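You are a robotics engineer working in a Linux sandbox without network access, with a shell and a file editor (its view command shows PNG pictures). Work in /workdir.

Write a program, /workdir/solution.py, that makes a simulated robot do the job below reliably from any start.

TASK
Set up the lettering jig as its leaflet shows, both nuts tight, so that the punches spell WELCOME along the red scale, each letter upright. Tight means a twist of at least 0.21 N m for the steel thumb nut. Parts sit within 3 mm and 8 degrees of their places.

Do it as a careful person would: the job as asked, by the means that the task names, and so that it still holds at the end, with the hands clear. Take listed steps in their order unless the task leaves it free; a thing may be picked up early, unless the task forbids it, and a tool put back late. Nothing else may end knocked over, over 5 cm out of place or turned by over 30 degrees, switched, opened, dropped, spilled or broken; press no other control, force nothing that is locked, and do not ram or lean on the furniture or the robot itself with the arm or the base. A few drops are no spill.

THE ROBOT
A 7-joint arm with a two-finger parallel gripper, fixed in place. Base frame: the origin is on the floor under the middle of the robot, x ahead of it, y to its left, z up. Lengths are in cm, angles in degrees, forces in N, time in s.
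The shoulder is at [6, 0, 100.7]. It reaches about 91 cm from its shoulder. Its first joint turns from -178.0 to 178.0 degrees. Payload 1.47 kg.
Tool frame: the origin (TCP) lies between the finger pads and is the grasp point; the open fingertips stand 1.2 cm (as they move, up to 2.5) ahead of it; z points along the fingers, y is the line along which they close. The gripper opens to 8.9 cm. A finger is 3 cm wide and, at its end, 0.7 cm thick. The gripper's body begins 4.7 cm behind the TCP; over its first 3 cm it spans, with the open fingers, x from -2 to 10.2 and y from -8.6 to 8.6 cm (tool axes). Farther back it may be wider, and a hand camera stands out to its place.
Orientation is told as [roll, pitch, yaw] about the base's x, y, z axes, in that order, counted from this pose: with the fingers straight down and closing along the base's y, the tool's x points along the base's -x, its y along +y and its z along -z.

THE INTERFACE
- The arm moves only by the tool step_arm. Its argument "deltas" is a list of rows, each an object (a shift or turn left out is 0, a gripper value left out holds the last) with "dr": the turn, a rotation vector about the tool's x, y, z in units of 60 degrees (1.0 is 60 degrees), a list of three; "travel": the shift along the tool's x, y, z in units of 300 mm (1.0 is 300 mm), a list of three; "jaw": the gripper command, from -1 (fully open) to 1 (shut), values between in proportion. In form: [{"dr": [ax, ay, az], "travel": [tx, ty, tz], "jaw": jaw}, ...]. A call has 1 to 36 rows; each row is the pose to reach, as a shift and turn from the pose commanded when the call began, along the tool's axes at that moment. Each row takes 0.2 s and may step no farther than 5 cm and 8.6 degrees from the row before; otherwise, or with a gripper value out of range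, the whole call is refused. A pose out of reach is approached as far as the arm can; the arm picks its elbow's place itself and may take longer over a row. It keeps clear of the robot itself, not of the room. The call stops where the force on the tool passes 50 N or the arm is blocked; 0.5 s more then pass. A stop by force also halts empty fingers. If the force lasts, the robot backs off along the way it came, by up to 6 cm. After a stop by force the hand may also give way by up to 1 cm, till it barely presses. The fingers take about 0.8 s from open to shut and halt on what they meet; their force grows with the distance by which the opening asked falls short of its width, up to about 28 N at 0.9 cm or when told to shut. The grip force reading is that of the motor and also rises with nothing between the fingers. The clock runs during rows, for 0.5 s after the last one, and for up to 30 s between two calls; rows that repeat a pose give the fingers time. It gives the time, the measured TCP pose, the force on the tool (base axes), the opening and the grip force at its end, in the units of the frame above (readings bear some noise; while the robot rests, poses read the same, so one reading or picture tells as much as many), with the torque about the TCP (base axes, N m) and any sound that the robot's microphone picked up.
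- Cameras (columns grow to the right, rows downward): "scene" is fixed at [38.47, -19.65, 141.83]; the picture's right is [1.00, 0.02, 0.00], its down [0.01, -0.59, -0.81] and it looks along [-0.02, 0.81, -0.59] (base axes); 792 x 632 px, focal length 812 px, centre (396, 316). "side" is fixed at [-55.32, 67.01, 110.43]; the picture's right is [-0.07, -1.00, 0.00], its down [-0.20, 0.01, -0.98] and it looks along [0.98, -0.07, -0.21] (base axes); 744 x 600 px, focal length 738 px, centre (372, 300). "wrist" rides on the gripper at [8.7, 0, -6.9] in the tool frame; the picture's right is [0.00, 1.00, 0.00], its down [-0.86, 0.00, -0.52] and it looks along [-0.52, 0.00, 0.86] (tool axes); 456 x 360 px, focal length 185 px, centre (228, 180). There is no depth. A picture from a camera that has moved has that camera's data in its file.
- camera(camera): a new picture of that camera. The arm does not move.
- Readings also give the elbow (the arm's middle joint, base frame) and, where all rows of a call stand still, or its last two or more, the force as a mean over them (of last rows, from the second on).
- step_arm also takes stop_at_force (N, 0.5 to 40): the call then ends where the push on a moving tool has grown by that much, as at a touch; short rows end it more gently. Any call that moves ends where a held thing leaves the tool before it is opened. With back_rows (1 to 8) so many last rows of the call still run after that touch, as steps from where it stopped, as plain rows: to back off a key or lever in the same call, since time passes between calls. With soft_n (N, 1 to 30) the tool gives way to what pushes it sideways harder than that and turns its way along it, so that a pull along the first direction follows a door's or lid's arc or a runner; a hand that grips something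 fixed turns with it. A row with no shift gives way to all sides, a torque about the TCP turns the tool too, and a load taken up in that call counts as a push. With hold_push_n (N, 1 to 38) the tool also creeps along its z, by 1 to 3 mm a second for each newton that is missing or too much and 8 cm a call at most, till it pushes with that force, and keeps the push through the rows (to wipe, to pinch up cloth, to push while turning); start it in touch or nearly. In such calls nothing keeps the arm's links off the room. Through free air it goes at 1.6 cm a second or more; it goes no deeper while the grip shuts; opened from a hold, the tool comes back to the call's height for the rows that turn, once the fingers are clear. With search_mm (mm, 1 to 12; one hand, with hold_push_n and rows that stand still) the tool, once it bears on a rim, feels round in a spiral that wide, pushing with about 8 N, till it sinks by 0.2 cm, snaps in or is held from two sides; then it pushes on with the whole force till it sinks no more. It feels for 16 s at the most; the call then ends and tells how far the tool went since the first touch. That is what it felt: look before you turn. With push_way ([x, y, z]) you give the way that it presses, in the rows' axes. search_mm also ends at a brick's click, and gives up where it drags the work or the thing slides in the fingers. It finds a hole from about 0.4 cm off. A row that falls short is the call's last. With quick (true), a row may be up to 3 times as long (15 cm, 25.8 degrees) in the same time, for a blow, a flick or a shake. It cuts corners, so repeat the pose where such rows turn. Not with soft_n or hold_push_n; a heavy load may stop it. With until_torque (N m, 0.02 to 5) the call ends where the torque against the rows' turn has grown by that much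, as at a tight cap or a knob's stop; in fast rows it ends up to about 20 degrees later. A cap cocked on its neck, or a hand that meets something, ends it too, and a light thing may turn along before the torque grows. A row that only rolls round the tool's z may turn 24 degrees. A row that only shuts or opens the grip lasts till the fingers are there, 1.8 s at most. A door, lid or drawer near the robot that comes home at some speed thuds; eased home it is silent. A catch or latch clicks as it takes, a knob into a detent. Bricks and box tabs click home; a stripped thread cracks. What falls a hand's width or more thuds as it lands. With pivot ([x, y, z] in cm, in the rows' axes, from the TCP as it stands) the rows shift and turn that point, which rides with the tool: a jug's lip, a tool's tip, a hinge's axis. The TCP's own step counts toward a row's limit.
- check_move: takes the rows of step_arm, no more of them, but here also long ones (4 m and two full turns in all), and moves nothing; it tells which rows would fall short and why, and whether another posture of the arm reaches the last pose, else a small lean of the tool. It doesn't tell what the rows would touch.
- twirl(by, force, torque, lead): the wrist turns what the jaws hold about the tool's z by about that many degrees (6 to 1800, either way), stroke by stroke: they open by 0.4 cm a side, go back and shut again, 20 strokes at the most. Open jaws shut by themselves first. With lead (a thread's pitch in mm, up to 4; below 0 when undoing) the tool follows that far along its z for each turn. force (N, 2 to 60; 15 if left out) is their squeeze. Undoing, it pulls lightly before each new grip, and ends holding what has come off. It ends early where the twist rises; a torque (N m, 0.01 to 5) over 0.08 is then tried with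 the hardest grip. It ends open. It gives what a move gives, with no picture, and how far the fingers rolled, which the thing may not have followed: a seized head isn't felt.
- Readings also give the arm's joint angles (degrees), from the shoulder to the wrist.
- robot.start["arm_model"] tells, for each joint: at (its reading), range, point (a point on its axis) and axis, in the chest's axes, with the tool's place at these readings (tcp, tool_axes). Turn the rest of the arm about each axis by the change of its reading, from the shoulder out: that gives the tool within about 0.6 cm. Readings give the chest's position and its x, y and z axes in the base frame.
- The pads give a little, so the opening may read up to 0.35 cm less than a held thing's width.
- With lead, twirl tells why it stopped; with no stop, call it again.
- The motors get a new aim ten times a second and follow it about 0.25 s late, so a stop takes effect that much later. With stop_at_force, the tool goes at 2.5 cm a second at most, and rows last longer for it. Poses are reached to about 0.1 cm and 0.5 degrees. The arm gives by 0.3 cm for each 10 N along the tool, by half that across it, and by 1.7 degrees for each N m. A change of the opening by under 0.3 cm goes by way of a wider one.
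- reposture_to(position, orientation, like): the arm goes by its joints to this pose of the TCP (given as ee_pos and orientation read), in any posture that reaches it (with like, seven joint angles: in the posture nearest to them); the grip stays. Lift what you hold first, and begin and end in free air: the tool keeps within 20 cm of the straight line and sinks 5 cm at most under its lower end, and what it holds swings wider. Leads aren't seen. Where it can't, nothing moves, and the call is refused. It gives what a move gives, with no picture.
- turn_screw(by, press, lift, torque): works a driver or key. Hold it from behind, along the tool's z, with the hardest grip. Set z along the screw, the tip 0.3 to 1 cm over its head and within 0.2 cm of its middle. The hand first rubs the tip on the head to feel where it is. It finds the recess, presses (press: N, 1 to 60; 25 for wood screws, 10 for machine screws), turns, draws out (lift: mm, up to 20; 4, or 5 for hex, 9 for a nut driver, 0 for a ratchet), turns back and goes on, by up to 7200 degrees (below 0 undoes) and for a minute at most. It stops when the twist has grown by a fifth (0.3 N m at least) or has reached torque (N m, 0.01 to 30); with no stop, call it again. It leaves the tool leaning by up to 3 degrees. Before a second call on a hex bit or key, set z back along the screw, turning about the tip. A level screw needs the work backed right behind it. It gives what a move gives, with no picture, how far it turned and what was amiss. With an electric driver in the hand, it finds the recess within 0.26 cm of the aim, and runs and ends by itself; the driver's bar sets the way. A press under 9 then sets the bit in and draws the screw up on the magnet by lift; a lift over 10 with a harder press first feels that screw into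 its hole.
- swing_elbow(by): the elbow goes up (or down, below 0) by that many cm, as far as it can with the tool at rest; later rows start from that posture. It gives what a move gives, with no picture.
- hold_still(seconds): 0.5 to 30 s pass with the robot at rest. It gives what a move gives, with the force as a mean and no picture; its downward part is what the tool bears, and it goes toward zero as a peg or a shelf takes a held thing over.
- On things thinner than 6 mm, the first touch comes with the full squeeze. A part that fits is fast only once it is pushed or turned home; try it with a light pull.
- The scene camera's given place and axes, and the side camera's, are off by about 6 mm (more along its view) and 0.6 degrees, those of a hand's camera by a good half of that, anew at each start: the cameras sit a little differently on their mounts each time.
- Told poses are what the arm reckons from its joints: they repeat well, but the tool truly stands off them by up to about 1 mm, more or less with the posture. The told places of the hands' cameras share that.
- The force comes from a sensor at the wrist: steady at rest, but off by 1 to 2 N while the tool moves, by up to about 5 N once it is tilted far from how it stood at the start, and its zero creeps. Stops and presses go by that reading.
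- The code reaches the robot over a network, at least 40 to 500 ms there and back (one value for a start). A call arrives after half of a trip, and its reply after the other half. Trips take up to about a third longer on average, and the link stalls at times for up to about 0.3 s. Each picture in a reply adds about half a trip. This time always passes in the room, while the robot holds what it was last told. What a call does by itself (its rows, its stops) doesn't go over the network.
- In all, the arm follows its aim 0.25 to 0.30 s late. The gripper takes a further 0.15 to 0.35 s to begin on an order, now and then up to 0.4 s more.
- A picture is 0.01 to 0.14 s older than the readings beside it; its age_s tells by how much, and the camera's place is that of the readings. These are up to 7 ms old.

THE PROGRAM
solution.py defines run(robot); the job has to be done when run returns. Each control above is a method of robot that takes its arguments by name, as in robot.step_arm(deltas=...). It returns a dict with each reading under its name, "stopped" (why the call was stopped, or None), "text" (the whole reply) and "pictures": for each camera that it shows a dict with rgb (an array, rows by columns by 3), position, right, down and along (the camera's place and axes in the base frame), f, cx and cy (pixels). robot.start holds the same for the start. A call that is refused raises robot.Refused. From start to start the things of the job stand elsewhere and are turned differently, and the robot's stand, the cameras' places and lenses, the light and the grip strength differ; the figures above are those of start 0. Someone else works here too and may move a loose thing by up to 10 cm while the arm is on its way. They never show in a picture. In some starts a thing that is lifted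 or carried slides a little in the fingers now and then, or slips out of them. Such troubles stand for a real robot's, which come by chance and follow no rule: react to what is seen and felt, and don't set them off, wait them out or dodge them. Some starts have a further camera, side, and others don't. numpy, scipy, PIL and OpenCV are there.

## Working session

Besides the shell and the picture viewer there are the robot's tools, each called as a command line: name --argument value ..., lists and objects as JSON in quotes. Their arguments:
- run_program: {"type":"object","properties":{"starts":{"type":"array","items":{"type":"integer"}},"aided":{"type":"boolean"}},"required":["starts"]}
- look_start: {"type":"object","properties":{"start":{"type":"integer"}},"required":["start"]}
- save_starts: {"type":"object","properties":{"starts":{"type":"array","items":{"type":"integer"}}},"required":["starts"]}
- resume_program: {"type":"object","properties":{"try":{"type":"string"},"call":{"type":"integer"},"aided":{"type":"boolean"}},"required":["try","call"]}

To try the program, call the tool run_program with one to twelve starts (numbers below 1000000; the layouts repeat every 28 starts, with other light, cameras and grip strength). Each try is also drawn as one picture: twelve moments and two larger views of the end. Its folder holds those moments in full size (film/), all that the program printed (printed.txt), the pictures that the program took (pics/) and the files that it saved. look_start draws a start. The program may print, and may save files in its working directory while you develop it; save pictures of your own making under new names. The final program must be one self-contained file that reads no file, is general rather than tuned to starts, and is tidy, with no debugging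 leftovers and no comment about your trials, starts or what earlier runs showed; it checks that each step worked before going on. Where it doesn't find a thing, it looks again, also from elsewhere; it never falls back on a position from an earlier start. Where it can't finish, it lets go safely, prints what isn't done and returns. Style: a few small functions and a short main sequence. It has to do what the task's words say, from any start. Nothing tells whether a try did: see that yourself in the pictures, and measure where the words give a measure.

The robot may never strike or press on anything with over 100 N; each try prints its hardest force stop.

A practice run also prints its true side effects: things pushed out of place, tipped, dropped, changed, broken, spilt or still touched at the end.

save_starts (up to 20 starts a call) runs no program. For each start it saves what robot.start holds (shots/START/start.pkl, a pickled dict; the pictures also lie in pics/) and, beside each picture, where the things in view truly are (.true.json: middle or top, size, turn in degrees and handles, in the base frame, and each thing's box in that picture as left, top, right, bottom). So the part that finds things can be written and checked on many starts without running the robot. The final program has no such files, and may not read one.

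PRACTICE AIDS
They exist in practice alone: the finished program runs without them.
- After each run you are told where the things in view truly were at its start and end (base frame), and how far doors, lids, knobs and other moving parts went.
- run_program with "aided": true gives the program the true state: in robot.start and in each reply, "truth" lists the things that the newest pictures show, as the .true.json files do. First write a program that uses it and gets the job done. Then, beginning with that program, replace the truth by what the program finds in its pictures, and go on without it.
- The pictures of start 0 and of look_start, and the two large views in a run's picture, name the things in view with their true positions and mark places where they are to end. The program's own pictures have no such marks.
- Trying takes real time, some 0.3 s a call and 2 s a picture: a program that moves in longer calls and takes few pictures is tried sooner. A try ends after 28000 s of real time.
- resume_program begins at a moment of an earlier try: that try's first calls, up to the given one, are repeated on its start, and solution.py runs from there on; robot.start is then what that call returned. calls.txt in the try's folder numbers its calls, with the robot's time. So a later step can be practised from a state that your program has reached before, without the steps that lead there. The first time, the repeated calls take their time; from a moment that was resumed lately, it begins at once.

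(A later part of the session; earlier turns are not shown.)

```bash
cd /workdir; cat src/6_place.py
```

```text
# ---------------------------------------------------------------- the workplace

ROUND_ABOUT = ((90, -5), (0, 35), (-90, -5))


class Workplace:
    """The arm and what it knows of the things on the bench.

    The mounted parts have their poses in the anvil's frame, and the load has its pose in the tool frame.
    """

    def __init__(self, robot):
        self.arm, self.scene = Arm(robot), robot.start["pictures"]["scene"]
        self.furniture, self.loose, self.mounted, self.failures = [], [], [], []
        self.anvil = self.board = self.home = self.load = self.source = None
        self.level = SHOULDER[2] - 26.5

    def jig(self):
        return [self.anvil, *(Body(part.shape, self.anvil.pose @ part.pose) for part in self.mounted)]

    def seats(self, part):
        return [self.anvil.pose @ part.pose @ frame for frame in part.shape.turns]

    def things(self, *but):
        every = (*self.furniture, self.board, *self.jig(), *self.loose)
        return [body for body in every if body and body not in but]

    def area(self, middle, half_x, half_y):
        yaw = heading((self.board or self.anvil).pose) if self.anvil else 0
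        return level_pose((*middle[:2], self.level), yaw), half_x, half_y

    def headroom(self, tool, gap=None):
        """How far the tool has to rise to pass well over everything with its load, while it opens to the gap."""
        gaps = np.linspace(self.arm.gap, self.arm.gap if gap is None else gap, 3).round(1)
        points = np.vstack([hand_points(gap) for gap in set(gaps)])
        if self.load:
            points = np.vstack([points, mapped(self.load.pose, self.load.shape.points)])
        points = mapped(tool, points)
        return max(0, sinkage(points, self.things(), 1.2).max(), self.level + 4 - points[:, 2].min())

    def pass_over(self, target, gap=None):
        poses = route(self.arm.aim, target)
        lifts = np.pad([self.headroom(pose, gap) for pose in poses], 2)
        poses = [shift(z=lifts[k:k + 5].max()) @ pose for k, pose in enumerate(poses)]
        return self.arm.move(*poses[:1] * 2, *poses[1:], *[shift(z=lifts[-3]) @ target] * 3, gap=gap)

    def travel(self, target, gap=None):
        """Goes over whatever stands in the way, to the target or as low over it as is safe.

        An arm that has wound itself up is first straightened out in free air.
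        """
        if self.pass_over(target, gap) and self.arm.joints[5] > -45:
            return
        if "force" in (self.arm.stopped or ""):
            raise Trouble("the hand met something on its way")
        way = bearing(self.arm.tool[:3, 3] - SHOULDER)
        free = level_pose((*SHOULDER[:2], self.level), way) @ hand_pose((48, 0, 32), 0, 20)
        self.pass_over(free)
        if self.arm.tool[2, 3] > self.level + 22:
            self.arm.read(self.arm.robot.swing_elbow(by=25))
            self.arm.repose(free)
        if not self.pass_over(target, gap):
            raise Trouble(f"the arm stopped on its way: {self.arm.stopped}")

    def look_at(self, target, distance, angles=ROUND_ABOUT):
        """Views of the target for each side and lean of the hand, from as near as there is room."""
        views = []
        for side, lean in sorted(angles, reverse=bool(wrist_turn(self.arm.aim) > 0)):
            poses = (viewpoint(target, d, side, lean) for d in range(distance, distance + 30, 2))
            pose = next((pose for pose in poses if self.headroom(pose) == 0), None)
            if pose is not None:
                self.travel(pose)
                views.append(self.arm.look())
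        if not views:
            raise Trouble("there is no room to look")
        return views

    def glance(self, target):
        """A view of the target from high over the bench."""
        self.arm.repose(viewpoint(target, 45, 0, 22))
        return self.arm.look()

    def find_anvil(self):
        """Looks over the bench, first where the scene camera points, till it sees the anvil."""
        eye, way = np.array(self.scene["position"]), np.array(self.scene["along"])
        middle = bearing(eye + way * (self.level - eye[2]) / way[2] - SHOULDER)
        for swing in (0, 40, -40, 80, -80):
            targets = [mapped(level_pose((*SHOULDER[:2], self.level), middle + swing + side), (68, 0, 0))
                       for side in (-12, 12)]
            views = [self.glance(target) for target in targets]
            for _, rough in find([ANVIL], views, self.area(np.mean(targets, axis=0), 55, 55), (), UPRIGHT)[:1]:
                views.append(self.glance(rough.place))
                found = find([ANVIL], views, self.area(rough.place, 30, 30), (), UPRIGHT)
                if found and found[0][0] > 0.5:
                    return found[0][1]
        raise Trouble("the anvil is not to be seen")

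    def find_board(self):
        for side in (1, -1):
            middles = [mapped(self.anvil.pose, (side * u, -3, 0)) for u in (25, 42)]
            views = [view for middle in middles for view in self.look_at(middle, 38, [(0, 22)])]
            found = find([BOARD], views, self.area(middles[1], 45, 35), (), UPRIGHT)
            if found and found[0][0] > 0.5:
                board = found[0][1]
                board.pose = board.pose @ turn(z=180 * (board.pose[:3, 0] @ self.anvil.pose[:3, 0] < 0))
                return board
        raise Trouble("the punch board is not to be seen")

    def furnish(self):
        """Notes the bench, and the room that the leaflet takes up behind the anvil."""
        self.level = self.anvil.place[2] - ANVIL.half[2]
        foot = level_pose((*self.anvil.place[:2], self.level), heading(self.anvil.pose))
        self.furniture = [Body(BENCH, foot), Body(LEDGE, foot), Body(LEAFLET, foot @ LEAFLET_SEAT)]

    def rack(self):
        return [Body(SPARE_PUNCH, self.board.pose @ shift(u, RACK_LINE, 4)) for u in RACK_SLOTS]

    def sweep(self, variant=0):
        """Close views of the bench round the anvil and the board; each variant looks from other places."""
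        du, dv = 5 * np.sin(2.1 * variant), 3 * np.sin(1.3 * variant)
        views = self.look_at(mapped(self.anvil.pose, (du, dv, 0)), 23)
        for u, v, side, lean in ((-12, -9, 0, 35), (-10, 10, -50, 0), (2, 11, 0, 15),
                                 (14, 10, 50, 0), (15, -9, 30, 35), (2, -9, -30, 25)):
            views += self.look_at(mapped(self.board.pose, (u + du, v + dv, 0)), 22, [(side + 6 * du, lean)])
        return views

    def survey(self):
        """Finds everything, and measures by the anvil and the board how the camera sits on the hand."""
        self.anvil = self.find_anvil()
        self.furnish()
        self.board = self.find_board()
        self.loose = self.rack()
        views, both = self.sweep(), [self.anvil, self.board]
        fit(both, views, UPRIGHT, both, (12, 9, 7))
        if fit(both, views, UPRIGHT, both, (7, 5, 3, 2, 2), lens=LENS_PLAY).min() < 0.45:
            raise Trouble("the anvil and the board could not be measured")
        self.furnish()
        self.take_stock(views)
        rise = shift(z=self.feel_rise())
        for body in both + self.loose:
            body.pose = rise @ body.pose
        fit(both, views, LEVEL, both, (5, 3, 2, 2), lens=LENS_PLAY)
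        self.furnish()
        self.home = self.anvil.pose

    def feel_rise(self):
        """By how much the bench is higher than it looks, felt with the shut fingers on a free spot."""
        for goal, *_ in self.free_spots(SPACER):
            tool = hand_pose(goal[:3, 3] + (tip_length(0) - SPACER.half[2]) * UP, bearing(goal[:3, 3] - SHOULDER))
            if within_reach(tool) and clearance(tool, [0], self.things(), 1.5) < 0.1:
                self.travel(tool, 0)
                if not self.arm.feel(shift(z=1) @ tool, force=3, pace=0.5):
                    if self.arm.feel(shift(z=-1) @ tool, force=3, pace=0.12):
                        return (self.arm.tool - tool)[2, 3]
                break
        raise Trouble("the bench could not be felt")

    def take_stock(self, views):
        """Notes which punches stand in the rack, and where the other parts lie that are still to be mounted."""
        self.loose = self.rack()
        for spare in self.loose:
            others = self.things(spare)
            score, punch = max(((tint(punch, views, others), punch) for punch in
                                (Body(shape, spare.pose) for shape in PUNCHES.values())), key=lambda pair: pair[0])
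            if score > 0.25 and best_of([punch], views, NEARLY_FIXED, others)[0] > 0.25:
                spare.shape = punch.shape
        due = [part for part in PARTS if part not in self.mounted]
        for part in due if due and due[0] in WORD else due[:1]:
            seated = Body(due[0].shape, self.anvil.pose @ part.pose)
            if best_of([seated], views, NEARLY_FIXED, self.things())[0] > 0.5:
                self.loose.insert(0, seated)
        area = self.area(mapped(self.board.pose, (-10, 1, 0)), 45, 18)
        for shapes in ([PLATE], [BAR], RINGS, *([shape] for shape in PUNCHES.values())):
            missing = sum(part.shape in shapes for part in due) - sum(body.shape in shapes for body in self.loose)
            if missing > 0:
                found = find(shapes, views, area, self.things(), wanted=missing)
                self.loose += [body for k, (score, body) in enumerate(found) if k < missing or score > 0.5]

    def refit_anvil(self, views):
        """Corrects the anvil's pose by a little; a single view counts only where it shows a clear shift."""
        anvil = Body(ANVIL, self.anvil.pose)
        load = [Body(self.load.shape, self.arm.tool @ self.load.pose)] if self.load else []
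        if fit([anvil], views, LEVEL, self.things(self.anvil) + load, (5, 3, 2))[0] < 0.3:
            raise Trouble("the anvil is not where it was")
        if len(views) > 1 or apart(ANVIL, anvil.pose, self.anvil.pose) > 0.25:
            self.anvil.pose = level_pose((*anvil.place[:2], self.anvil.place[2]), heading(anvil.pose))

    def refind(self, body, views):
        """Finds the anvil or the board anew, where it may have been moved."""
        found = find([body.shape], views, self.area(body.place, 35, 25), (), UPRIGHT)
        guesses = [Body(body.shape, level_pose((*guess.place[:2], body.place[2]), heading(guess.pose)))
                   for guess in (body, *(guess for _, guess in found))]
        best = max(guesses, key=lambda guess: rating(guess, views, LEVEL, ()))
        yaw = heading(best.pose) + 180 * (best.pose[:3, 0] @ body.pose[:3, 0] < 0)
        body.pose = level_pose((*best.place[:2], body.place[2]), yaw)

    def look_again(self, variant):
        """Looks under the hand and all over the bench, and notes everything anew."""
        views = self.look_at(np.array([*self.arm.tool[:2, 3], self.level + 1]), 20) + self.sweep(variant)
        for body in (self.anvil, self.board):
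            self.refind(body, views)
        self.refit_anvil(views)
        self.take_stock(views)

    def inspect(self, body):
        """Measures a loose thing from near by, or one like it next to its place; tells whether there is any."""
        for _ in range(3):
            views, others = self.look_at(body.place, 15 + round(0.4 * body.shape.half.max())), self.things(body)
            if inside(body.place, self.anvil, 5):
                self.refit_anvil(views)
            seen = Body(body.shape, body.pose)
            rated = [(rating(seen, views, LOOSE, others) + 0.1, seen)]
            if rated[0][0] < 0.7:
                rated += find(RINGS if body.shape.round else [body.shape], views, self.area(body.place, 12, 12), others)
            score, seen = max(rated, key=lambda pair: pair[0])
            if score < 0.45:
                break
            moved = norm(seen.place - body.place)
            body.shape, body.pose = seen.shape, settled(seen, others)
            if moved < 2:
                if body.shape.letter:
                    body.pose = body.pose @ turn(z=90 * np.argmax(read_letter(body, views, others) + (0.03, 0, 0, 0)))
                return True
        self.loose.remove(body)
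        return False

    def locate(self, shape):
        """A loose thing of this shape, freshly measured; those that the fingers have missed come last."""
        def misses(body):
            return sum(inside(tool[:3, 3], body, 3) for tool in self.failures)

        for body in sorted((body for body in self.loose if body.shape is shape), key=misses):
            if self.inspect(body) and body.shape is shape:
                return body
        raise Trouble(f"no {shape.name} is to be seen")

    def measure_load(self, view):
        """Measures how the load sits in the fingers, which leave it free to slide and to swing."""
        shape, held = self.load.shape, self.load.pose
        closing = np.abs(held[1, :3])
        freedom = [*0.2 - 0.15 * closing, *0.3 + closing]
        rated = []
        for x, z, swing in itertools.product((0, -0.5, 0.5, -1, 1), (0, 0.5, 1, -0.5), (0, -5, 5)):
            if not rated or rated[0][0] < 0.75:
                body = Body(shape, view.tool @ shift(x, 0, z + 1.5) @ turn(y=swing) @ shift(z=-1.5) @ held)
                rated.append((fit([body], [view], freedom, (), (4, 3, 2))[0] - 0.2 * bool(rated), body))
        self.load.pose = inv(view.tool) @ max(rated, key=lambda pair: pair[0])[1].pose

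    def free_spots(self, shape):
        """Places where a part can lie by itself, as lists of poses that it may have there; the best first."""
        frames = [self.board.pose @ shift(u, v, 0) for u in range(-46, 20, 2) for v in range(-11, 2, 2)]
        frames.sort(key=lambda frame: norm(frame[:3, 3] - self.arm.tool[:3, 3]))
        turns = [turn(z=spin) for spin in range(0, 360, 90)] if shape.letter else shape.turns
        for lying, room, frame in itertools.product((False, True), (2.5, 1.2), frames):
            if lying:
                frame = level_pose(frame[:3, 3], bearing(SHOULDER - frame[:3, 3])) @ turn(y=90)
            pose = rested(shape, frame, [self.board, *self.furniture])
            if (pose is not None and radius(pose[:3, 3]) < 68
                    and sinkage(mapped(pose, shape.points), self.loose + self.jig(), room).max() < 0):
                yield [pose @ frame for frame in turns]
```

```bash
cd /workdir; cat src/5_plan.py src/7_job.py
```

```text
# ---------------------------------------------------------------- planning

Grip = collections.namedtuple("Grip", "cost pose tool width opening direct")
Delivery = collections.namedtuple("Delivery", "cost goal drop")
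LET_GO = 1.0
HIGHEST_DROP = {NUT: 0.45, BAR: 0.9}


def route(start, end):
    """Tool poses in small steps from start to end, with the wrist turning the way that its range allows."""
    places = np.array([start[:3, 3], end[:3, 3]])
    yaws = np.array([bearing(pose[:3, 3] - SHOULDER) + wrist_turn(pose) for pose in (start, end)])
    leans = [inv(level_pose(place, yaw)) @ pose for place, yaw, pose in zip(places, yaws, (start, end))]
    angle = np.hypot(yaws[1] - yaws[0], norm(turn_of(inv(leans[0]) @ leans[1])))
    shares = np.linspace(0, 1, int(max(norm(places[1] - places[0]) / 2.5, angle / 7)) + 2)
    return [level_pose((1 - s, s) @ places, (1 - s, s) @ yaws) @ blend(*leans, s) for s in shares]


def strain(tool, shape):
    """How awkward a tool pose is for the arm, which also has to lift the shape from there."""
    lean, lifted = 180 - tilt(tool), shift(z=2 * shape.half[2] + 4) @ tool
    if lean > 55 or abs(tool[2, 1]) > 0.57 or not (within_reach(tool) and within_reach(lifted)):
        return np.inf
    return lean / 60 + 2 * abs(tool[2, 1]) + 0.3 * (wrist_turn(tool) / 150) ** 2 + 0.4 * (wrist_bend(tool) < 10)


def way_out(tool):
    """The way up that leads the open fingers along what is between them."""
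    way = UP - tool[2, 1] * tool[:3, 1]
    return way / norm(way)


def drawn_back(tool, distance):
    return shift(*distance * way_out(tool)) @ tool


def clearance(tool, gaps, obstacles, margin):
    """How far the hand has to be drawn back to go from one gap to the other clear of the obstacles."""
    points = mapped(tool, np.vstack([hand_points(round(gap, 1)) for gap in gaps]))
    return max(0, sinkage(points, obstacles, margin, way_out(tool)).max() - margin)


def bite(shape, hold, width):
    """How much of a full grip the pads have on a shape at this pose in the tool frame."""
    height, tip, reach = 2 * shape.half[2], tip_length(width), max(0, shape.half[0] - 2)
    along = np.clip(mapped(inv(hold), tip * UP)[0], -reach, reach)
    x, _, z = mapped(hold @ shift(x=along), np.outer(np.linspace(-0.5, 0.5, 101), height * UP)).T
    return min(1, np.mean((np.abs(x) < 1.45) & (z < tip)) * height / min(height, 1.15))


@functools.cache
def handles(shape):
    """Ways to hold a shape: the cost, the tool pose in its frame, the width, and the room for each finger."""
    width, height = 2 * shape.half[1:]
    middle = (height / 2 - np.clip(height - 0.25, 0.4, 1.3)) * UP
    spins, tip = range(0, 360, 90) if shape.letter else [0], tip_length(width)
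    leans, rooms = np.arange(-45, 46, 7.5 if shape.round else 15), ((0.7, 0), (0.3, 0.8))
    ways = [(abs(lean) / 90 + abs(offset) / 4 + cost,
             hand_pose(middle, spin, lean) @ shift(offset, 0, -tip), width, room)
            for spin, lean, offset, (room, cost) in itertools.product(spins, leans, (0, -0.8, 0.8), rooms)]
    if shape.letter:
        ways += [(4, hand_pose(along * UP, spin, lean) @ shift(z=0.45 - tip), width, room) for spin, lean, along, room
                 in itertools.product(spins, (-90, -70, 70, 90), (0, -2, 2), (0.7, 0.3))]
    if shape.round:
        ways += [(4 + cost, turn(x=90) @ shift(z=0.5 - tip), height, room) for room, cost in rooms]
    if shape in (PLATE, BAR):
        ways += [(abs(along) / 2 + cost, shift(x=along) @ hand_pose(middle, 0) @ shift(z=-tip), width, room)
                 for along, (room, cost) in itertools.product((-7, -5, -3, 3, 5, 7), rooms)]
    if shape is BAR:
        ways.append((3, hand_pose(0.35 * UP, 90, 45) @ shift(1.5, 0, -2.5), 2.74, 0.28))
    return ways


def delivery(load, width, goals, obstacles, highest=None):
    """The goal that the hand serves best with its load, and from how high it has to let go; or None."""
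    options = [Delivery(strain(goal @ inv(load.pose), load.shape), goal, 0) for goal in goals]
    for cost, goal, _ in sorted(options, key=lambda option: option.cost)[:6]:
        if cost < np.inf:
            drop = clearance(goal @ inv(load.pose), (width, width + LET_GO), obstacles, 0.15)
            if drop < (highest or HIGHEST_DROP.get(load.shape, 2)):
                return Delivery(cost + drop / 3, goal, drop)
    return None


def best_grip(body, goals, obstacles, failures):
    """The best grip on the body, or None; a direct grip can take it to one of the goals at once."""
    shape, options, best = body.shape, [], None
    for frame, (cost, handle, width, room) in itertools.product(shape.turns, handles(shape)):
        tool = body.pose @ frame @ handle
        cost += strain(tool, shape) + sum(norm(tool[:3, 3] - failed[:3, 3]) < 3
                                          and abs(tool[:3, 1] @ failed[:3, 1]) > 0.85 for failed in failures)
        options.append(Grip(cost, body.pose @ frame, tool, width, width + 2 * room, False))
    for cost, pose, tool, width, opening, _ in sorted(options, key=lambda grip: grip.cost):
        if cost >= (best.cost if best else np.inf):
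            break
        tool = drawn_back(tool, max(0, clearance(tool, (width, opening), obstacles, 0.27 * (opening - width)) - 0.1))
        load = Body(shape, inv(tool) @ pose)
        share = bite(shape, load.pose, width)
        if share > 0.3:
            plan = delivery(load, width, goals, obstacles) if width == 2 * shape.half[1] else None
            cost += 2 * (1 - share) + (plan.cost if plan else 2.5 * bool(goals))
            if not best or cost < best.cost:
                best = Grip(cost, pose, tool, width, opening, bool(plan))
    return best


def rested(shape, pose, supports):
    """The pose raised or lowered to lie on the supports, or None if it would not stay so."""
    points = mapped(pose, shape.points)
    foot = points[points[:, 2] < points[:, 2].min() + 0.25]
    foot[:, 2] = foot[:, 2].min()
    depths = sinkage(foot, supports)
    carried = cv2.convexHull(foot[depths > depths.max() - 0.05, :2].astype(np.float32))
    stays = cv2.pointPolygonTest(carried, pose[:2, 3].tolist(), True) > 0.4 * shape.half[1]
    return shift(z=depths.max()) @ pose if stays else None


def settled(body, supports):
    """The pose of a measured body, made level where it lies flat."""
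    pose = max((body.pose @ frame for frame in body.shape.turns), key=lambda pose: pose[2, 2])
    level = level_pose(body.place, heading(pose))
    rest = rested(body.shape, level, [Body(ANVIL_BED, b.pose) if b.shape is ANVIL else b for b in supports])
    if rest is not None and apart(body.shape, pose, rest) < 0.4:
        return rest
    return level if tilt(pose) < (3 if body.shape.letter else 0.8) else pose


# ---------------------------------------------------------------- handling

def close_on(work, tool, width, opening):
    """Feels down to the tool pose and shuts the fingers on something of that width."""
    arm = work.arm
    work.failures.append(tool)
    arm.feel(drawn_back(tool, 2.5), tool, force=4, pace=0.35)
    if norm((arm.tool - tool)[:3, 3]) > 0.7:
        raise Trouble("the fingers met something on their way down")
    arm.set_gap(0)
    if abs(arm.gap - width) > 0.3:
        arm.set_gap(opening)
        raise Trouble("the fingers did not get hold")
    work.failures.pop()


def take(work, body, grip):
    arm = work.arm
    work.travel(drawn_back(grip.tool, 2.5), grip.opening)
    view, seen, others = arm.look(), Body(body.shape, grip.pose), work.things(body)
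    in_sight = len(visible_edges(view, seen, others)[0]) > 0.7 * len(visible_edges(view, seen, ())[0])
    if in_sight and rating(seen, [view], NEARLY_FIXED, others, (4, 2)) < 0.2:
        raise Trouble(f"the {body.shape.name} is no longer where it was")
    close_on(work, grip.tool, grip.width, grip.opening)
    work.load, work.source = Body(body.shape, inv(arm.tool) @ grip.pose), grip.pose
    work.load.pose[1, 3] = 0
    work.loose.remove(body)
    if arm.feel(shift(z=2.5) @ arm.aim, force=18, pace=0.5):
        let_go(work, body.pose)
        raise Trouble(f"the {body.shape.name} is caught")


def let_go(work, pose):
    """Opens the fingers, and expects the load at this pose."""
    work.arm.set_gap(work.arm.gap + LET_GO)
    work.loose.insert(0, Body(work.load.shape, pose))
    work.load = None


def hover(work, goal):
    """Carries the load over its goal and measures it in the fingers; gives the view."""
    work.travel(goal @ inv(work.load.pose))
    view = work.arm.look()
    work.measure_load(view)
    return view


def lower(work, tool, drop):
    """Lowers the load till the tool is that drop over its pose, feeling for the hole where it is held up.

    It tells whether the load got there, or else is caught on the studs so that it can't be drawn off.
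    """
    arm, top = work.arm, work.arm.aim[2, 3]

    def straight(z):
        return make_pose(tool[:3, :3], (*arm.aim[:2, 3], z))

    def height():
        return arm.tool[2, 3] - tool[2, 3] - drop

    for _ in range(5):
        arm.feel(straight(arm.aim[2, 3]), straight(tool[2, 3] + drop - (drop < 0.2)), force=4)
        held_up = height()
        if held_up < 0.55:
            return True
        arm.search(4 if work.load.shape.letter else 2.5)
        if height() > held_up - 0.15:
            arm.wiggle()
        if height() > held_up - 0.15:
            break
    return arm.feel(straight(top), force=12, pace=0.5)


def insert(work, part):
    """Sets the load on the studs or into its slot; it is set aside if it doesn't go on, or is a nut that has slid."""
    arm, load, gripped = work.arm, work.load, work.load.pose
    plan = delivery(load, arm.gap, work.seats(part), work.things())
    for nudge in np.array([0, 0.3, -0.3]) / max(1, load.shape.half[0]) if plan else ():
        work.refit_anvil([hover(work, plan.goal)])
        if load.shape is NUT and apart(NUT, load.pose, gripped) > 0.4:
            break
        plan = delivery(load, arm.gap, work.seats(part), work.things()) or plan
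        tool = plan.goal @ inv(load.pose)
        tool = shift(*nudge * np.cross(tool[:3, 1], UP) - OVERREACH * work.home[:3, 1]) @ tool
        work.travel(tool)
        if lower(work, tool, plan.drop):
            return let_go(work, plan.goal)
    set_aside(work)


def set_aside(work):
    """Puts the load down on a free spot, where it can be gripped anew, or else where it was taken from."""
    arm, load = work.arm, work.load
    plans = (delivery(load, arm.gap, goals, work.things(), 0.4 if load.shape.letter else highest)
             for highest in (0.4, 1.5) for goals in work.free_spots(load.shape))
    plan = next(filter(None, plans), Delivery(0, work.source, 0))
    hover(work, plan.goal)
    work.travel(plan.goal @ inv(load.pose))
    arm.feel(shift(z=-1) @ plan.goal @ inv(load.pose), force=4)
    let_go(work, plan.goal)


def free_hand(work):
    """Puts down whatever is still in the fingers."""
    if work.load:
        work.arm.set_gap(0)
        if work.arm.gap > 0.8:
            set_aside(work)
    work.load = None


def clear_round(work, body):
    """Sets aside a part that leaves the fingers no room at the body."""
    for other in sorted(work.loose, key=lambda other: norm(other.place - body.place)):
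        if (other is not body and other.shape is not SPARE_PUNCH and inside(body.place, other, 14)
                and best_grip(body, [], work.things(body, other), [])):
            if not work.inspect(other):
                return
            grip = best_grip(other, [], work.things(other), work.failures)
            if grip:
                take(work, other, grip)
                return set_aside(work)
    raise Trouble(f"the fingers have no room at the {body.shape.name}")


# ---------------------------------------------------------------- the steps of the job

UPRIGHT_REACH = 70.4


def draw_near(work):
    """Pulls the anvil nearer by its studs, till the upright hand reaches both."""
    arm = work.arm
    for _ in range(12):
        stud = max(mapped(work.anvil.pose, [(u, 0, 2.8) for u in STUDS]), key=radius)
        if radius(stud) <= UPRIGHT_REACH:
            return
        upright = hand_pose(stud + tip_length(0.8) * UP, bearing(stud - SHOULDER))
        tool = min((tipped(upright, stud, angle) for angle in range(0, 55, 5)), key=lambda pose: strain(pose, NUT))
        work.travel(tool, 2.6)
        close_on(work, tool, 0.8, 2.6)
        pull = min(1.35 * (radius(stud) - UPRIGHT_REACH) + 0.8, 6)
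        arm.feel(shift(*-pull * work.home[:3, 1]) @ arm.aim, force=35, pace=0.5)
        arm.set_gap(2.6)
        work.refind(work.anvil, work.look_at(work.anvil.place, 23))
    raise Trouble("the anvil does not come nearer")


def install(work, part):
    """Handles a part till it is seen at its seat."""
    for _ in range(6):
        body = work.locate(part.shape)
        goals = work.seats(part)
        if min(apart(part.shape, body.pose, goal) for goal in goals) < 0.65:
            work.loose.remove(body)
            return work.mounted.append(part)
        grip = best_grip(body, goals, work.things(body), work.failures)
        if not grip:
            clear_round(work, body)
            continue
        take(work, body, grip)
        insert(work, part) if grip.direct else set_aside(work)
    raise Trouble(f"the {part.shape.name} does not get to its seat")


def over_stud(work, stud, height, gap):
    """The upright hand with its fingertips round a stud, at that height in the anvil's frame."""
    place = mapped(work.anvil.pose, (stud, 0, height + tip_length(gap)))
    return hand_pose(place, bearing(place - SHOULDER))


def nut_height(work, stud):
    """How high the nut sits on a stud, felt with a fingertip on each side."""
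    tool = over_stud(work, stud, NUT_HOME + NUT.half[2], 1.8)
    work.travel(tool, 1.8)
    if not work.arm.feel(shift(z=-0.6) @ tool, force=3, pace=0.15):
        raise Trouble("there is no thumb nut on the stud")
    return NUT_HOME + (work.arm.tool - tool)[2, 3]


def tighten(work, stud):
    """Runs a nut down its stud till it takes the torque, and checks that it bears on the bar."""
    arm = work.arm
    work.refit_anvil(work.look_at(mapped(work.anvil.pose, (stud, 0, NUT_HOME)), 15))
    tool = over_stud(work, stud, nut_height(work, stud) - 0.2, 2.7)
    work.travel(tool, 4.2)
    arm.feel(tool, force=4)
    if norm((arm.tool - tool)[:3, 3]) > 0.4:
        raise Trouble("the fingers do not get round the thumb nut")
    for _ in range(6):
        arm.read(arm.robot.twirl(by=720, force=15, torque=0.33, lead=1.25))
        if arm.stopped:
            break
    if "torque" not in (arm.stopped or "") or nut_height(work, stud) > NUT_HOME + 0.52:
        raise Trouble("the thumb nut is not tight")


def put_back(work):
    """Pushes the anvil back, end by end, till it stands about where it was found."""
    arm = work.arm
    for _ in range(12):
        off = inv(work.home) @ work.anvil.pose
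        if norm(off[:3, 3]) < 2.5 and abs(heading(off)) < 15:
            return
        spot = min(((u, -5.1, -0.1) for u in (-7.5, 7.5)), key=lambda spot: mapped(off, spot)[1])
        start, way = mapped(work.anvil.pose, spot), mapped(work.home, spot) - mapped(work.anvil.pose, spot)
        tool = tipped(hand_pose(start + tip_length(0) * UP, heading(work.anvil.pose)), start, 28)
        before = shift(*-1.2 * work.anvil.pose[:3, 1]) @ tool
        work.travel(before, 0)
        if not arm.feel(before, force=4, pace=0.35):
            arm.feel(tool, shift(*way * min(1, 5 / norm(way))) @ tool, force=35, pace=0.4)
            arm.move(shift(*-1.2 * work.anvil.pose[:3, 1]) @ arm.aim)
        work.refind(work.anvil, work.look_at(work.anvil.place, 25))
    raise Trouble("the anvil does not go back to its place")


def persist(work, step):
    """Does a step; after trouble it frees the hand, looks the bench over and tries again."""
    for attempt in range(6):
        try:
            if attempt and work.home is not None:
                free_hand(work)
                work.look_again(attempt)
            return step()
        except (Trouble, work.arm.robot.Refused) as trouble:
            print(f"Trouble: {trouble}.")
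    raise Trouble("it was tried six times")


def withdraw(work):
    """Leaves the hand empty and well over the bench."""
    try:
        free_hand(work)
        if work.anvil:
            work.travel(viewpoint(work.anvil.place, 35, 0, 22))
    except (Trouble, work.arm.robot.Refused) as trouble:
        print(f"The hand could not withdraw: {trouble}.")


def run(robot):
    work = Workplace(robot)
    steps = [("find the parts", work.survey), ("bring the anvil within reach", functools.partial(draw_near, work))]
    steps += [(f"set the {part.shape.name}", functools.partial(install, work, part)) for part in STACK + NUTS]
    steps += [("tighten a thumb nut", functools.partial(tighten, work, u)) for u in (*STUDS, STUDS[0])]
    steps += [(f"set the {part.shape.name}", functools.partial(install, work, part)) for part in WORD]
    steps += [("put the anvil back", functools.partial(put_back, work))]
    try:
        while steps:
            persist(work, steps[0][1])
            steps.pop(0)
        print("The jig is set up.")
    except Trouble as trouble:
        print(f"Not done, as {trouble}:", "; ".join(name for name, _ in steps))
    withdraw(work)
```

```bash
cd /workdir; cat dev.py body.py lg.py mk.sh tr.sh ed.py; ls runs | tail -40; nproc; free -g
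```

```text
# ---- development helpers
import pickle, time
np.set_printoptions(precision=2, suppress=True, linewidth=160)
def draw(view, bodies, name=None, others=(), sc=2):
    im = cv2.resize(np.clip(view.image ** 2 / 255, 0, 255).astype(np.uint8)[..., ::-1], None, fx=sc, fy=sc, interpolation=cv2.INTER_CUBIC)
    for b in bodies:
        P, _ = visible_edges(view, b, others)
        for p in view.pixels(mapped(b.pose, P)):
            cv2.circle(im, tuple(((p + .5) * sc - .5).round().astype(int).tolist()), 1, (0, 255, 0), -1)
    if name: cv2.imwrite(name, im)
    return im
def six(T): return np.r_[T[:3, 3], turn_of(T)].round(2)


# ---- tracing
TR = dict(w=None, truth=[], views=[], n=0)
KEY = {'door plate': 'plate', 'guide bar': 'bar', 'spacer': 'spacer', 'thumb nut': 'nut', 'anvil': 'anvil', 'punch board': 'board'}
def terr(shape, pose):
    c = [t for t in TR['truth'] if KEY.get(shape.name, 'letter punch') in t['name']]
    if not c: return ''
    t = min(c, key=lambda t: norm(pose[:3, 3] - t['centre']))
    return 'err%s tilt %.0f/%s' % ((pose[:3, 3] - t['centre'] + (2.4 if shape is ANVIL else 0) * UP).round(2), tilt(pose), t.get('tilt'))
def brd(p):
    w = TR['w']; return mapped(inv(w.board.pose), p).round(1) if w and w.board else p
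def wrap(owner, name, after=None, before=None):
    f = getattr(owner, name) if owner else globals()[name]
    def g(*a, **k):
        if before: before(*a, **k)
        r = f(*a, **k)
        if after: after(r, *a, **k)
        return r
    setattr(owner, name, g) if owner else globals().__setitem__(name, g)
def P(*a): _print('[%d]' % TR['n'], *a, file=open('trace.txt', 'a'))
_print = print
def print(*a):
    P('>>>', *a); _print('[%d]' % TR['n'], *a); TR['troubles'] = TR.get('troubles', 0) + 1
    if TR['troubles'] > (24 if DROPS else 5): raise SystemExit('cut off')
wrap(Workplace, '__init__', before=lambda w, r: TR.update(w=w))
wrap(Workplace, 'take_stock', lambda r, w, v: P('stock', ''.join(b.shape.letter or '-' for b in w.loose[:9]), [(b.shape.name[-3:], *brd(b.place).tolist(), round(tilt(b.pose))) for b in w.loose[9:]]))
wrap(Workplace, 'survey', lambda r, w: P('survey lens', six(w.arm.lens_error), 'anvil', six(w.anvil.pose), 'board', six(w.board.pose)))
wrap(Workplace, 'feel_rise', lambda r, w: P('rise %.2f' % r, 'level %.2f' % w.level, brd(w.arm.tool[:3, 3]), w.arm.force, six(w.arm.lens_error)))
wrap(Workplace, 'refind', lambda r, w, b, v: P('refind', b.shape.name, six(inv(w.home) @ b.pose), [round(radius(mapped(b.pose, (u, 0, 0))), 1) for u in STUDS], terr(b.shape, b.pose)))
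wrap(Workplace, 'refit_anvil', lambda r, w, v, o=(): P('  anvil', len(v), six(inv(TR['a0']) @ TR['fitted'])[[0, 1, 5]], 'share %.2f' % TR['share'], terr(ANVIL, w.anvil.pose)), lambda w, v, o=(): TR.update(a0=w.anvil.pose))
wrap(None, 'fit', lambda r, *a, **k: TR.update(share=r[0], fitted=a[0][0].pose))
wrap(None, 'rating', lambda r, b, *a, **k: TR['ratings'].append(round(float(r), 2)) if 'ratings' in TR else None)
wrap(None, 'read_letter', lambda r, *a: TR.update(letter=r))
wrap(Workplace, 'inspect', lambda r, w, b: P('inspect', b.shape.name, r, brd(b.place), 'ratings', TR['ratings'][0], max(TR['ratings']), len(TR['ratings']), terr(b.shape, b.pose), TR.get('letter') if b.shape.letter else '', 'in anvil %s' % six(inv(w.anvil.pose) @ b.pose) if inside(b.place, w.anvil, 5) else ''), lambda w, b: TR.update(ratings=[]))
wrap(Workplace, 'measure_load', lambda r, w, v: P('  load', six(inv(TR['h0']) @ w.load.pose), terr(w.load.shape, v.tool @ w.load.pose)), lambda w, v: TR.update(h0=w.load.pose))
def _grip(g, b, *a):
    P('grip', b.shape.name, None if not g else 'cost %.2f direct %s open %.1f lean %.0f wrist %.0f spare %.1f hold %s cpu %.0f' % (g.cost, g.direct, g.opening, 180 - tilt(g.tool), wrist_turn(g.tool), spare_reach(g.tool), six(inv(g.tool) @ g.pose)[:3], time.process_time() - TR['t']))
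wrap(None, 'best_grip', _grip, lambda *a: TR.update(t=time.process_time()))
wrap(None, 'take', before=lambda *a: TR.update(ratings=[]))
wrap(None, 'close_on', lambda r, w, t, *a: P('  closed gap', w.arm.gap, 'off', six(inv(t) @ w.arm.tool)[:3], 'F', w.arm.force, 'hover', TR.get('ratings', [])[-1:]))
wrap(None, 'lower', lambda r, w, g, d: P('  lower', r, 'drop %.2f' % d, (w.arm.tool - g)[:3, 3], turn_of(inv(g) @ w.arm.tool), 'F', w.arm.force))
wrap(Arm, 'wiggle', lambda r, a: P('    wiggle', (a.tool - TR['t0'])[:3, 3], 'z %.2f' % TR['t0'][2, 3], (a.stopped or '')[:70]), lambda a: TR.update(t0=a.tool))
wrap(Arm, 'repose', before=lambda a, t: TR['n'] > 8 and P('REPOSE', a.joints, a.stopped))
wrap(Arm, 'search', lambda r, a, m: P('    search', (a.tool - TR['t0'])[:3, 3], 'z %.2f' % TR['t0'][2, 3], (a.stopped or '')[:70]), lambda a, m: TR.update(t0=a.tool))
wrap(None, 'set_aside', lambda r, w: P('set aside', brd(w.loose[0].place)))
wrap(None, 'nut_height', lambda r, w, n: P('nut height %.2f' % r))
wrap(None, 'install', lambda r, w, p: P('== installed', p.shape.name))
DROPS = 0.4
_hover = hover
def hover(w, goal):
    rng = TR.setdefault('rng', np.random.default_rng(int(abs(w.anvil.place[0]) * 1e5) + 1))
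    target = goal @ inv(w.load.pose)
    if norm((target - w.arm.aim)[:2, 3]) > 12 and inside(goal[:3, 3], w.anvil, 5) and rng.random() < DROPS * (1 if w.load.shape.letter else 1.4):
        poses = route(w.arm.aim, target)
        lifts = np.pad([w.headroom(pose) for pose in poses], 2)
        poses = [shift(z=lifts[k:k + 5].max()) @ pose for k, pose in enumerate(poses)]
        k = rng.integers(1, min(len(poses), 25)); poses = poses[:1] * 3 + poses[1:k + 3]
        rows = as_rows([inv(w.arm.aim) @ p for p in poses]); rows[-3]['jaw'] = float(1 - 2 * (w.arm.gap + 0.8) / WIDEST)
        try: w.arm.read(w.arm.robot.step_arm(deltas=rows))
        except w.arm.robot.Refused: return _hover(w, goal)
        P('DROP', w.load.shape.name, brd((w.arm.tool @ w.load.pose)[:3, 3])); raise Trouble('dropped')
    return _hover(w, goal)
_run = run
def run(robot):
    class R:
        start, Refused = robot.start, robot.Refused
        def __getattr__(s, k):
            def f(**a):
                TR['n'] += 1
                r = getattr(robot, k)(**a)
                if TR['n'] > (1200 if DROPS else 800): raise SystemExit('cut off')
                if k == 'camera': TR['truth'] = r.get('truth', []); TR['views'].append(1); pickle.dump((TR['n'], r['pictures']['wrist'], TR['w'].arm.gap, TR['truth']), f := open('views.pkl', 'ab')); f.close()
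                if k != 'camera': t = make_pose(Rotation.from_euler('xyz', r['orientation'], degrees=True).as_matrix(), r['ee_pos']) @ FINGERS_DOWN; _print(TR['n'], r['t'], k[:4], len(a.get('deltas', ())), np.round(r['joint angles']).astype(int), 'r %.0f z %.0f lean %.0f wrist %.0f spare %.1f' % (radius(t[:3, 3]), t[2, 3], 180 - tilt(t), wrist_turn(t), spare_reach(t)), round(wrist_bend(t)), [l[:150] for l in r['text'].split('\n') if 'out of reach' in l] or '', file=open('joints.txt', 'a'))
                if any(s in r['text'] for s in ('crack', 'thud', 'click')): P('  SOUND', [l[:100] for l in r['text'].split('\n') if any(s in l for s in ('crack', 'thud', 'click'))])
                if k == 'twirl': P('  twirl', r['stopped'], r['ee_pos'], r['torque'])
                if k == 'step_arm' and r['stopped'] and 'stop_at_force' not in a and 'search_mm' not in a: P('  STOP', r['stopped'], r['ee_pos'], r['ft_force'])
                return r
            return f
    t0 = time.time()
    try: _run(R())
    except SystemExit: _print('cut off')
    finally:
        w = TR['w']; P('real %.0f cpu %.0f pictures %d MB %d' % (time.time() - t0, time.process_time(), len(TR['views']), __import__('resource').getrusage(0).ru_maxrss / 1024))
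        pickle.dump((None, w.arm.lens_error, w.home, w.board and w.board.pose), open('log.pkl', 'wb'))
from lib import *
class Lazy(dict):
    def __getitem__(s,n):
        p,g,T=dict.__getitem__(s,n); s.arm.gap=g; v=View(p,s.arm); v.gap=g; v.truth=T; return v
def load_run(name):
    import gc; gc.collect()
    V,L,home,B=pickle.load(open(f'/workdir/runs/{name}/log.pkl','rb'))
    if V is None:
        V=[]; f=open(f'/workdir/runs/{name}/views.pkl','rb')
        while f.peek(1): V.append(pickle.load(f))
    D=Lazy({n:(p,g,T) for n,p,g,T in V}); D.arm=FakeArm(L)
    for n in sorted(D)[:14]: D[n]
    return D,home,B
def crop(view,point,bodies=(),half=45,sc=4,others=()):
    im=draw(view,bodies,others=others,sc=sc); c=((view.pixels(np.array(point))+.5)*sc).astype(int); h=half*sc
    im=cv2.copyMakeBorder(im,h,h,h,h,cv2.BORDER_CONSTANT); c=np.clip(c,0,np.array(im.shape[1::-1])-2*h)
    return im[c[1]:c[1]+2*h,c[0]:c[0]+2*h]
def near(view,key,p): return min((t for t in view.truth if key in t['name']),key=lambda t:norm(np.subtract(t['centre'],p)))
def sheet(ims,name,cols=4):
    ims=list(ims)+[ims[0]*0]*(-len(ims)%cols)
    cv2.imwrite(name,np.vstack([np.hstack(ims[i:i+cols]) for i in range(0,len(ims),cols)]))
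def world(name,upto=27,k=9):
    D,home,B=load_run(name); w=Workplace.__new__(Workplace); w.arm=D.arm; w.furniture,w.loose,w.mounted,w.failures=[],[],[],[]; w.load=None
    w.anvil,w.board,w.home=Body(ANVIL,home),Body(BOARD,B),home; w.furnish(); w.loose=w.rack()
    return w,D,[D[n] for n in [n for n in sorted(D) if n<=upto][-k:]]
cd /workdir; cat src/*.py dev.py body.py > solution.py; python3 -m py_compile solution.py
# tr.sh run from to
grep -v "refind punch\|  anvil\|== inst" runs/$1/trace.txt | awk -F'[][]' -v a=$2 -v b=$3 '$2>=a && $2<=b' | sed 's/stopped in row [0-9]*: //; s/it sank and bears again, or is held from two sides;/sank/; s/ratings //; s/  */ /g; s/\[ /[/g; s/-0\. /0 /g; s/-0\.\]/0]/g; s/ cpu [0-9]*//' | cut -c1-${4:-150}
def sub(f,a,b):
    f='/workdir/src/'+[x for x in __import__('os').listdir('/workdir/src') if x.startswith(str(f))][0] if isinstance(f,int) else f
    s=open(f).read(); assert s.count(a)==1,(f,a,s.count(a)); open(f,'w').write(s.replace(a,b))
def cut(f,a,b,new):
    f='/workdir/src/'+[x for x in __import__('os').listdir('/workdir/src') if x.startswith(str(f))][0]
    s=open(f).read(); i=s.index(a); j=s.index(b,i) if b else len(s); open(f,'w').write(s[:i]+new+s[j:])
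029_start24
029_start26
029_start27
029_start3
030_start0
030_start10
030_start13
030_start24
030_start4
030_start7
031_start1
031_start14
031_start15
031_start19
031_start2
031_start24
031_start25
031_start4
031_start6
031_start8
032_start61
032_start65
032_start67
032_start68
032_start72
032_start73
032_start74
032_start76
032_start79
032_start80
033_start102
033_start103
033_start106
033_start111
033_start84
033_start87
033_start89
033_start91
033_start93
033_start97
2
               total        used        free      shared  buff/cache   available
Mem:               3           0           3           0           0           3
Swap:              0           0           0
```

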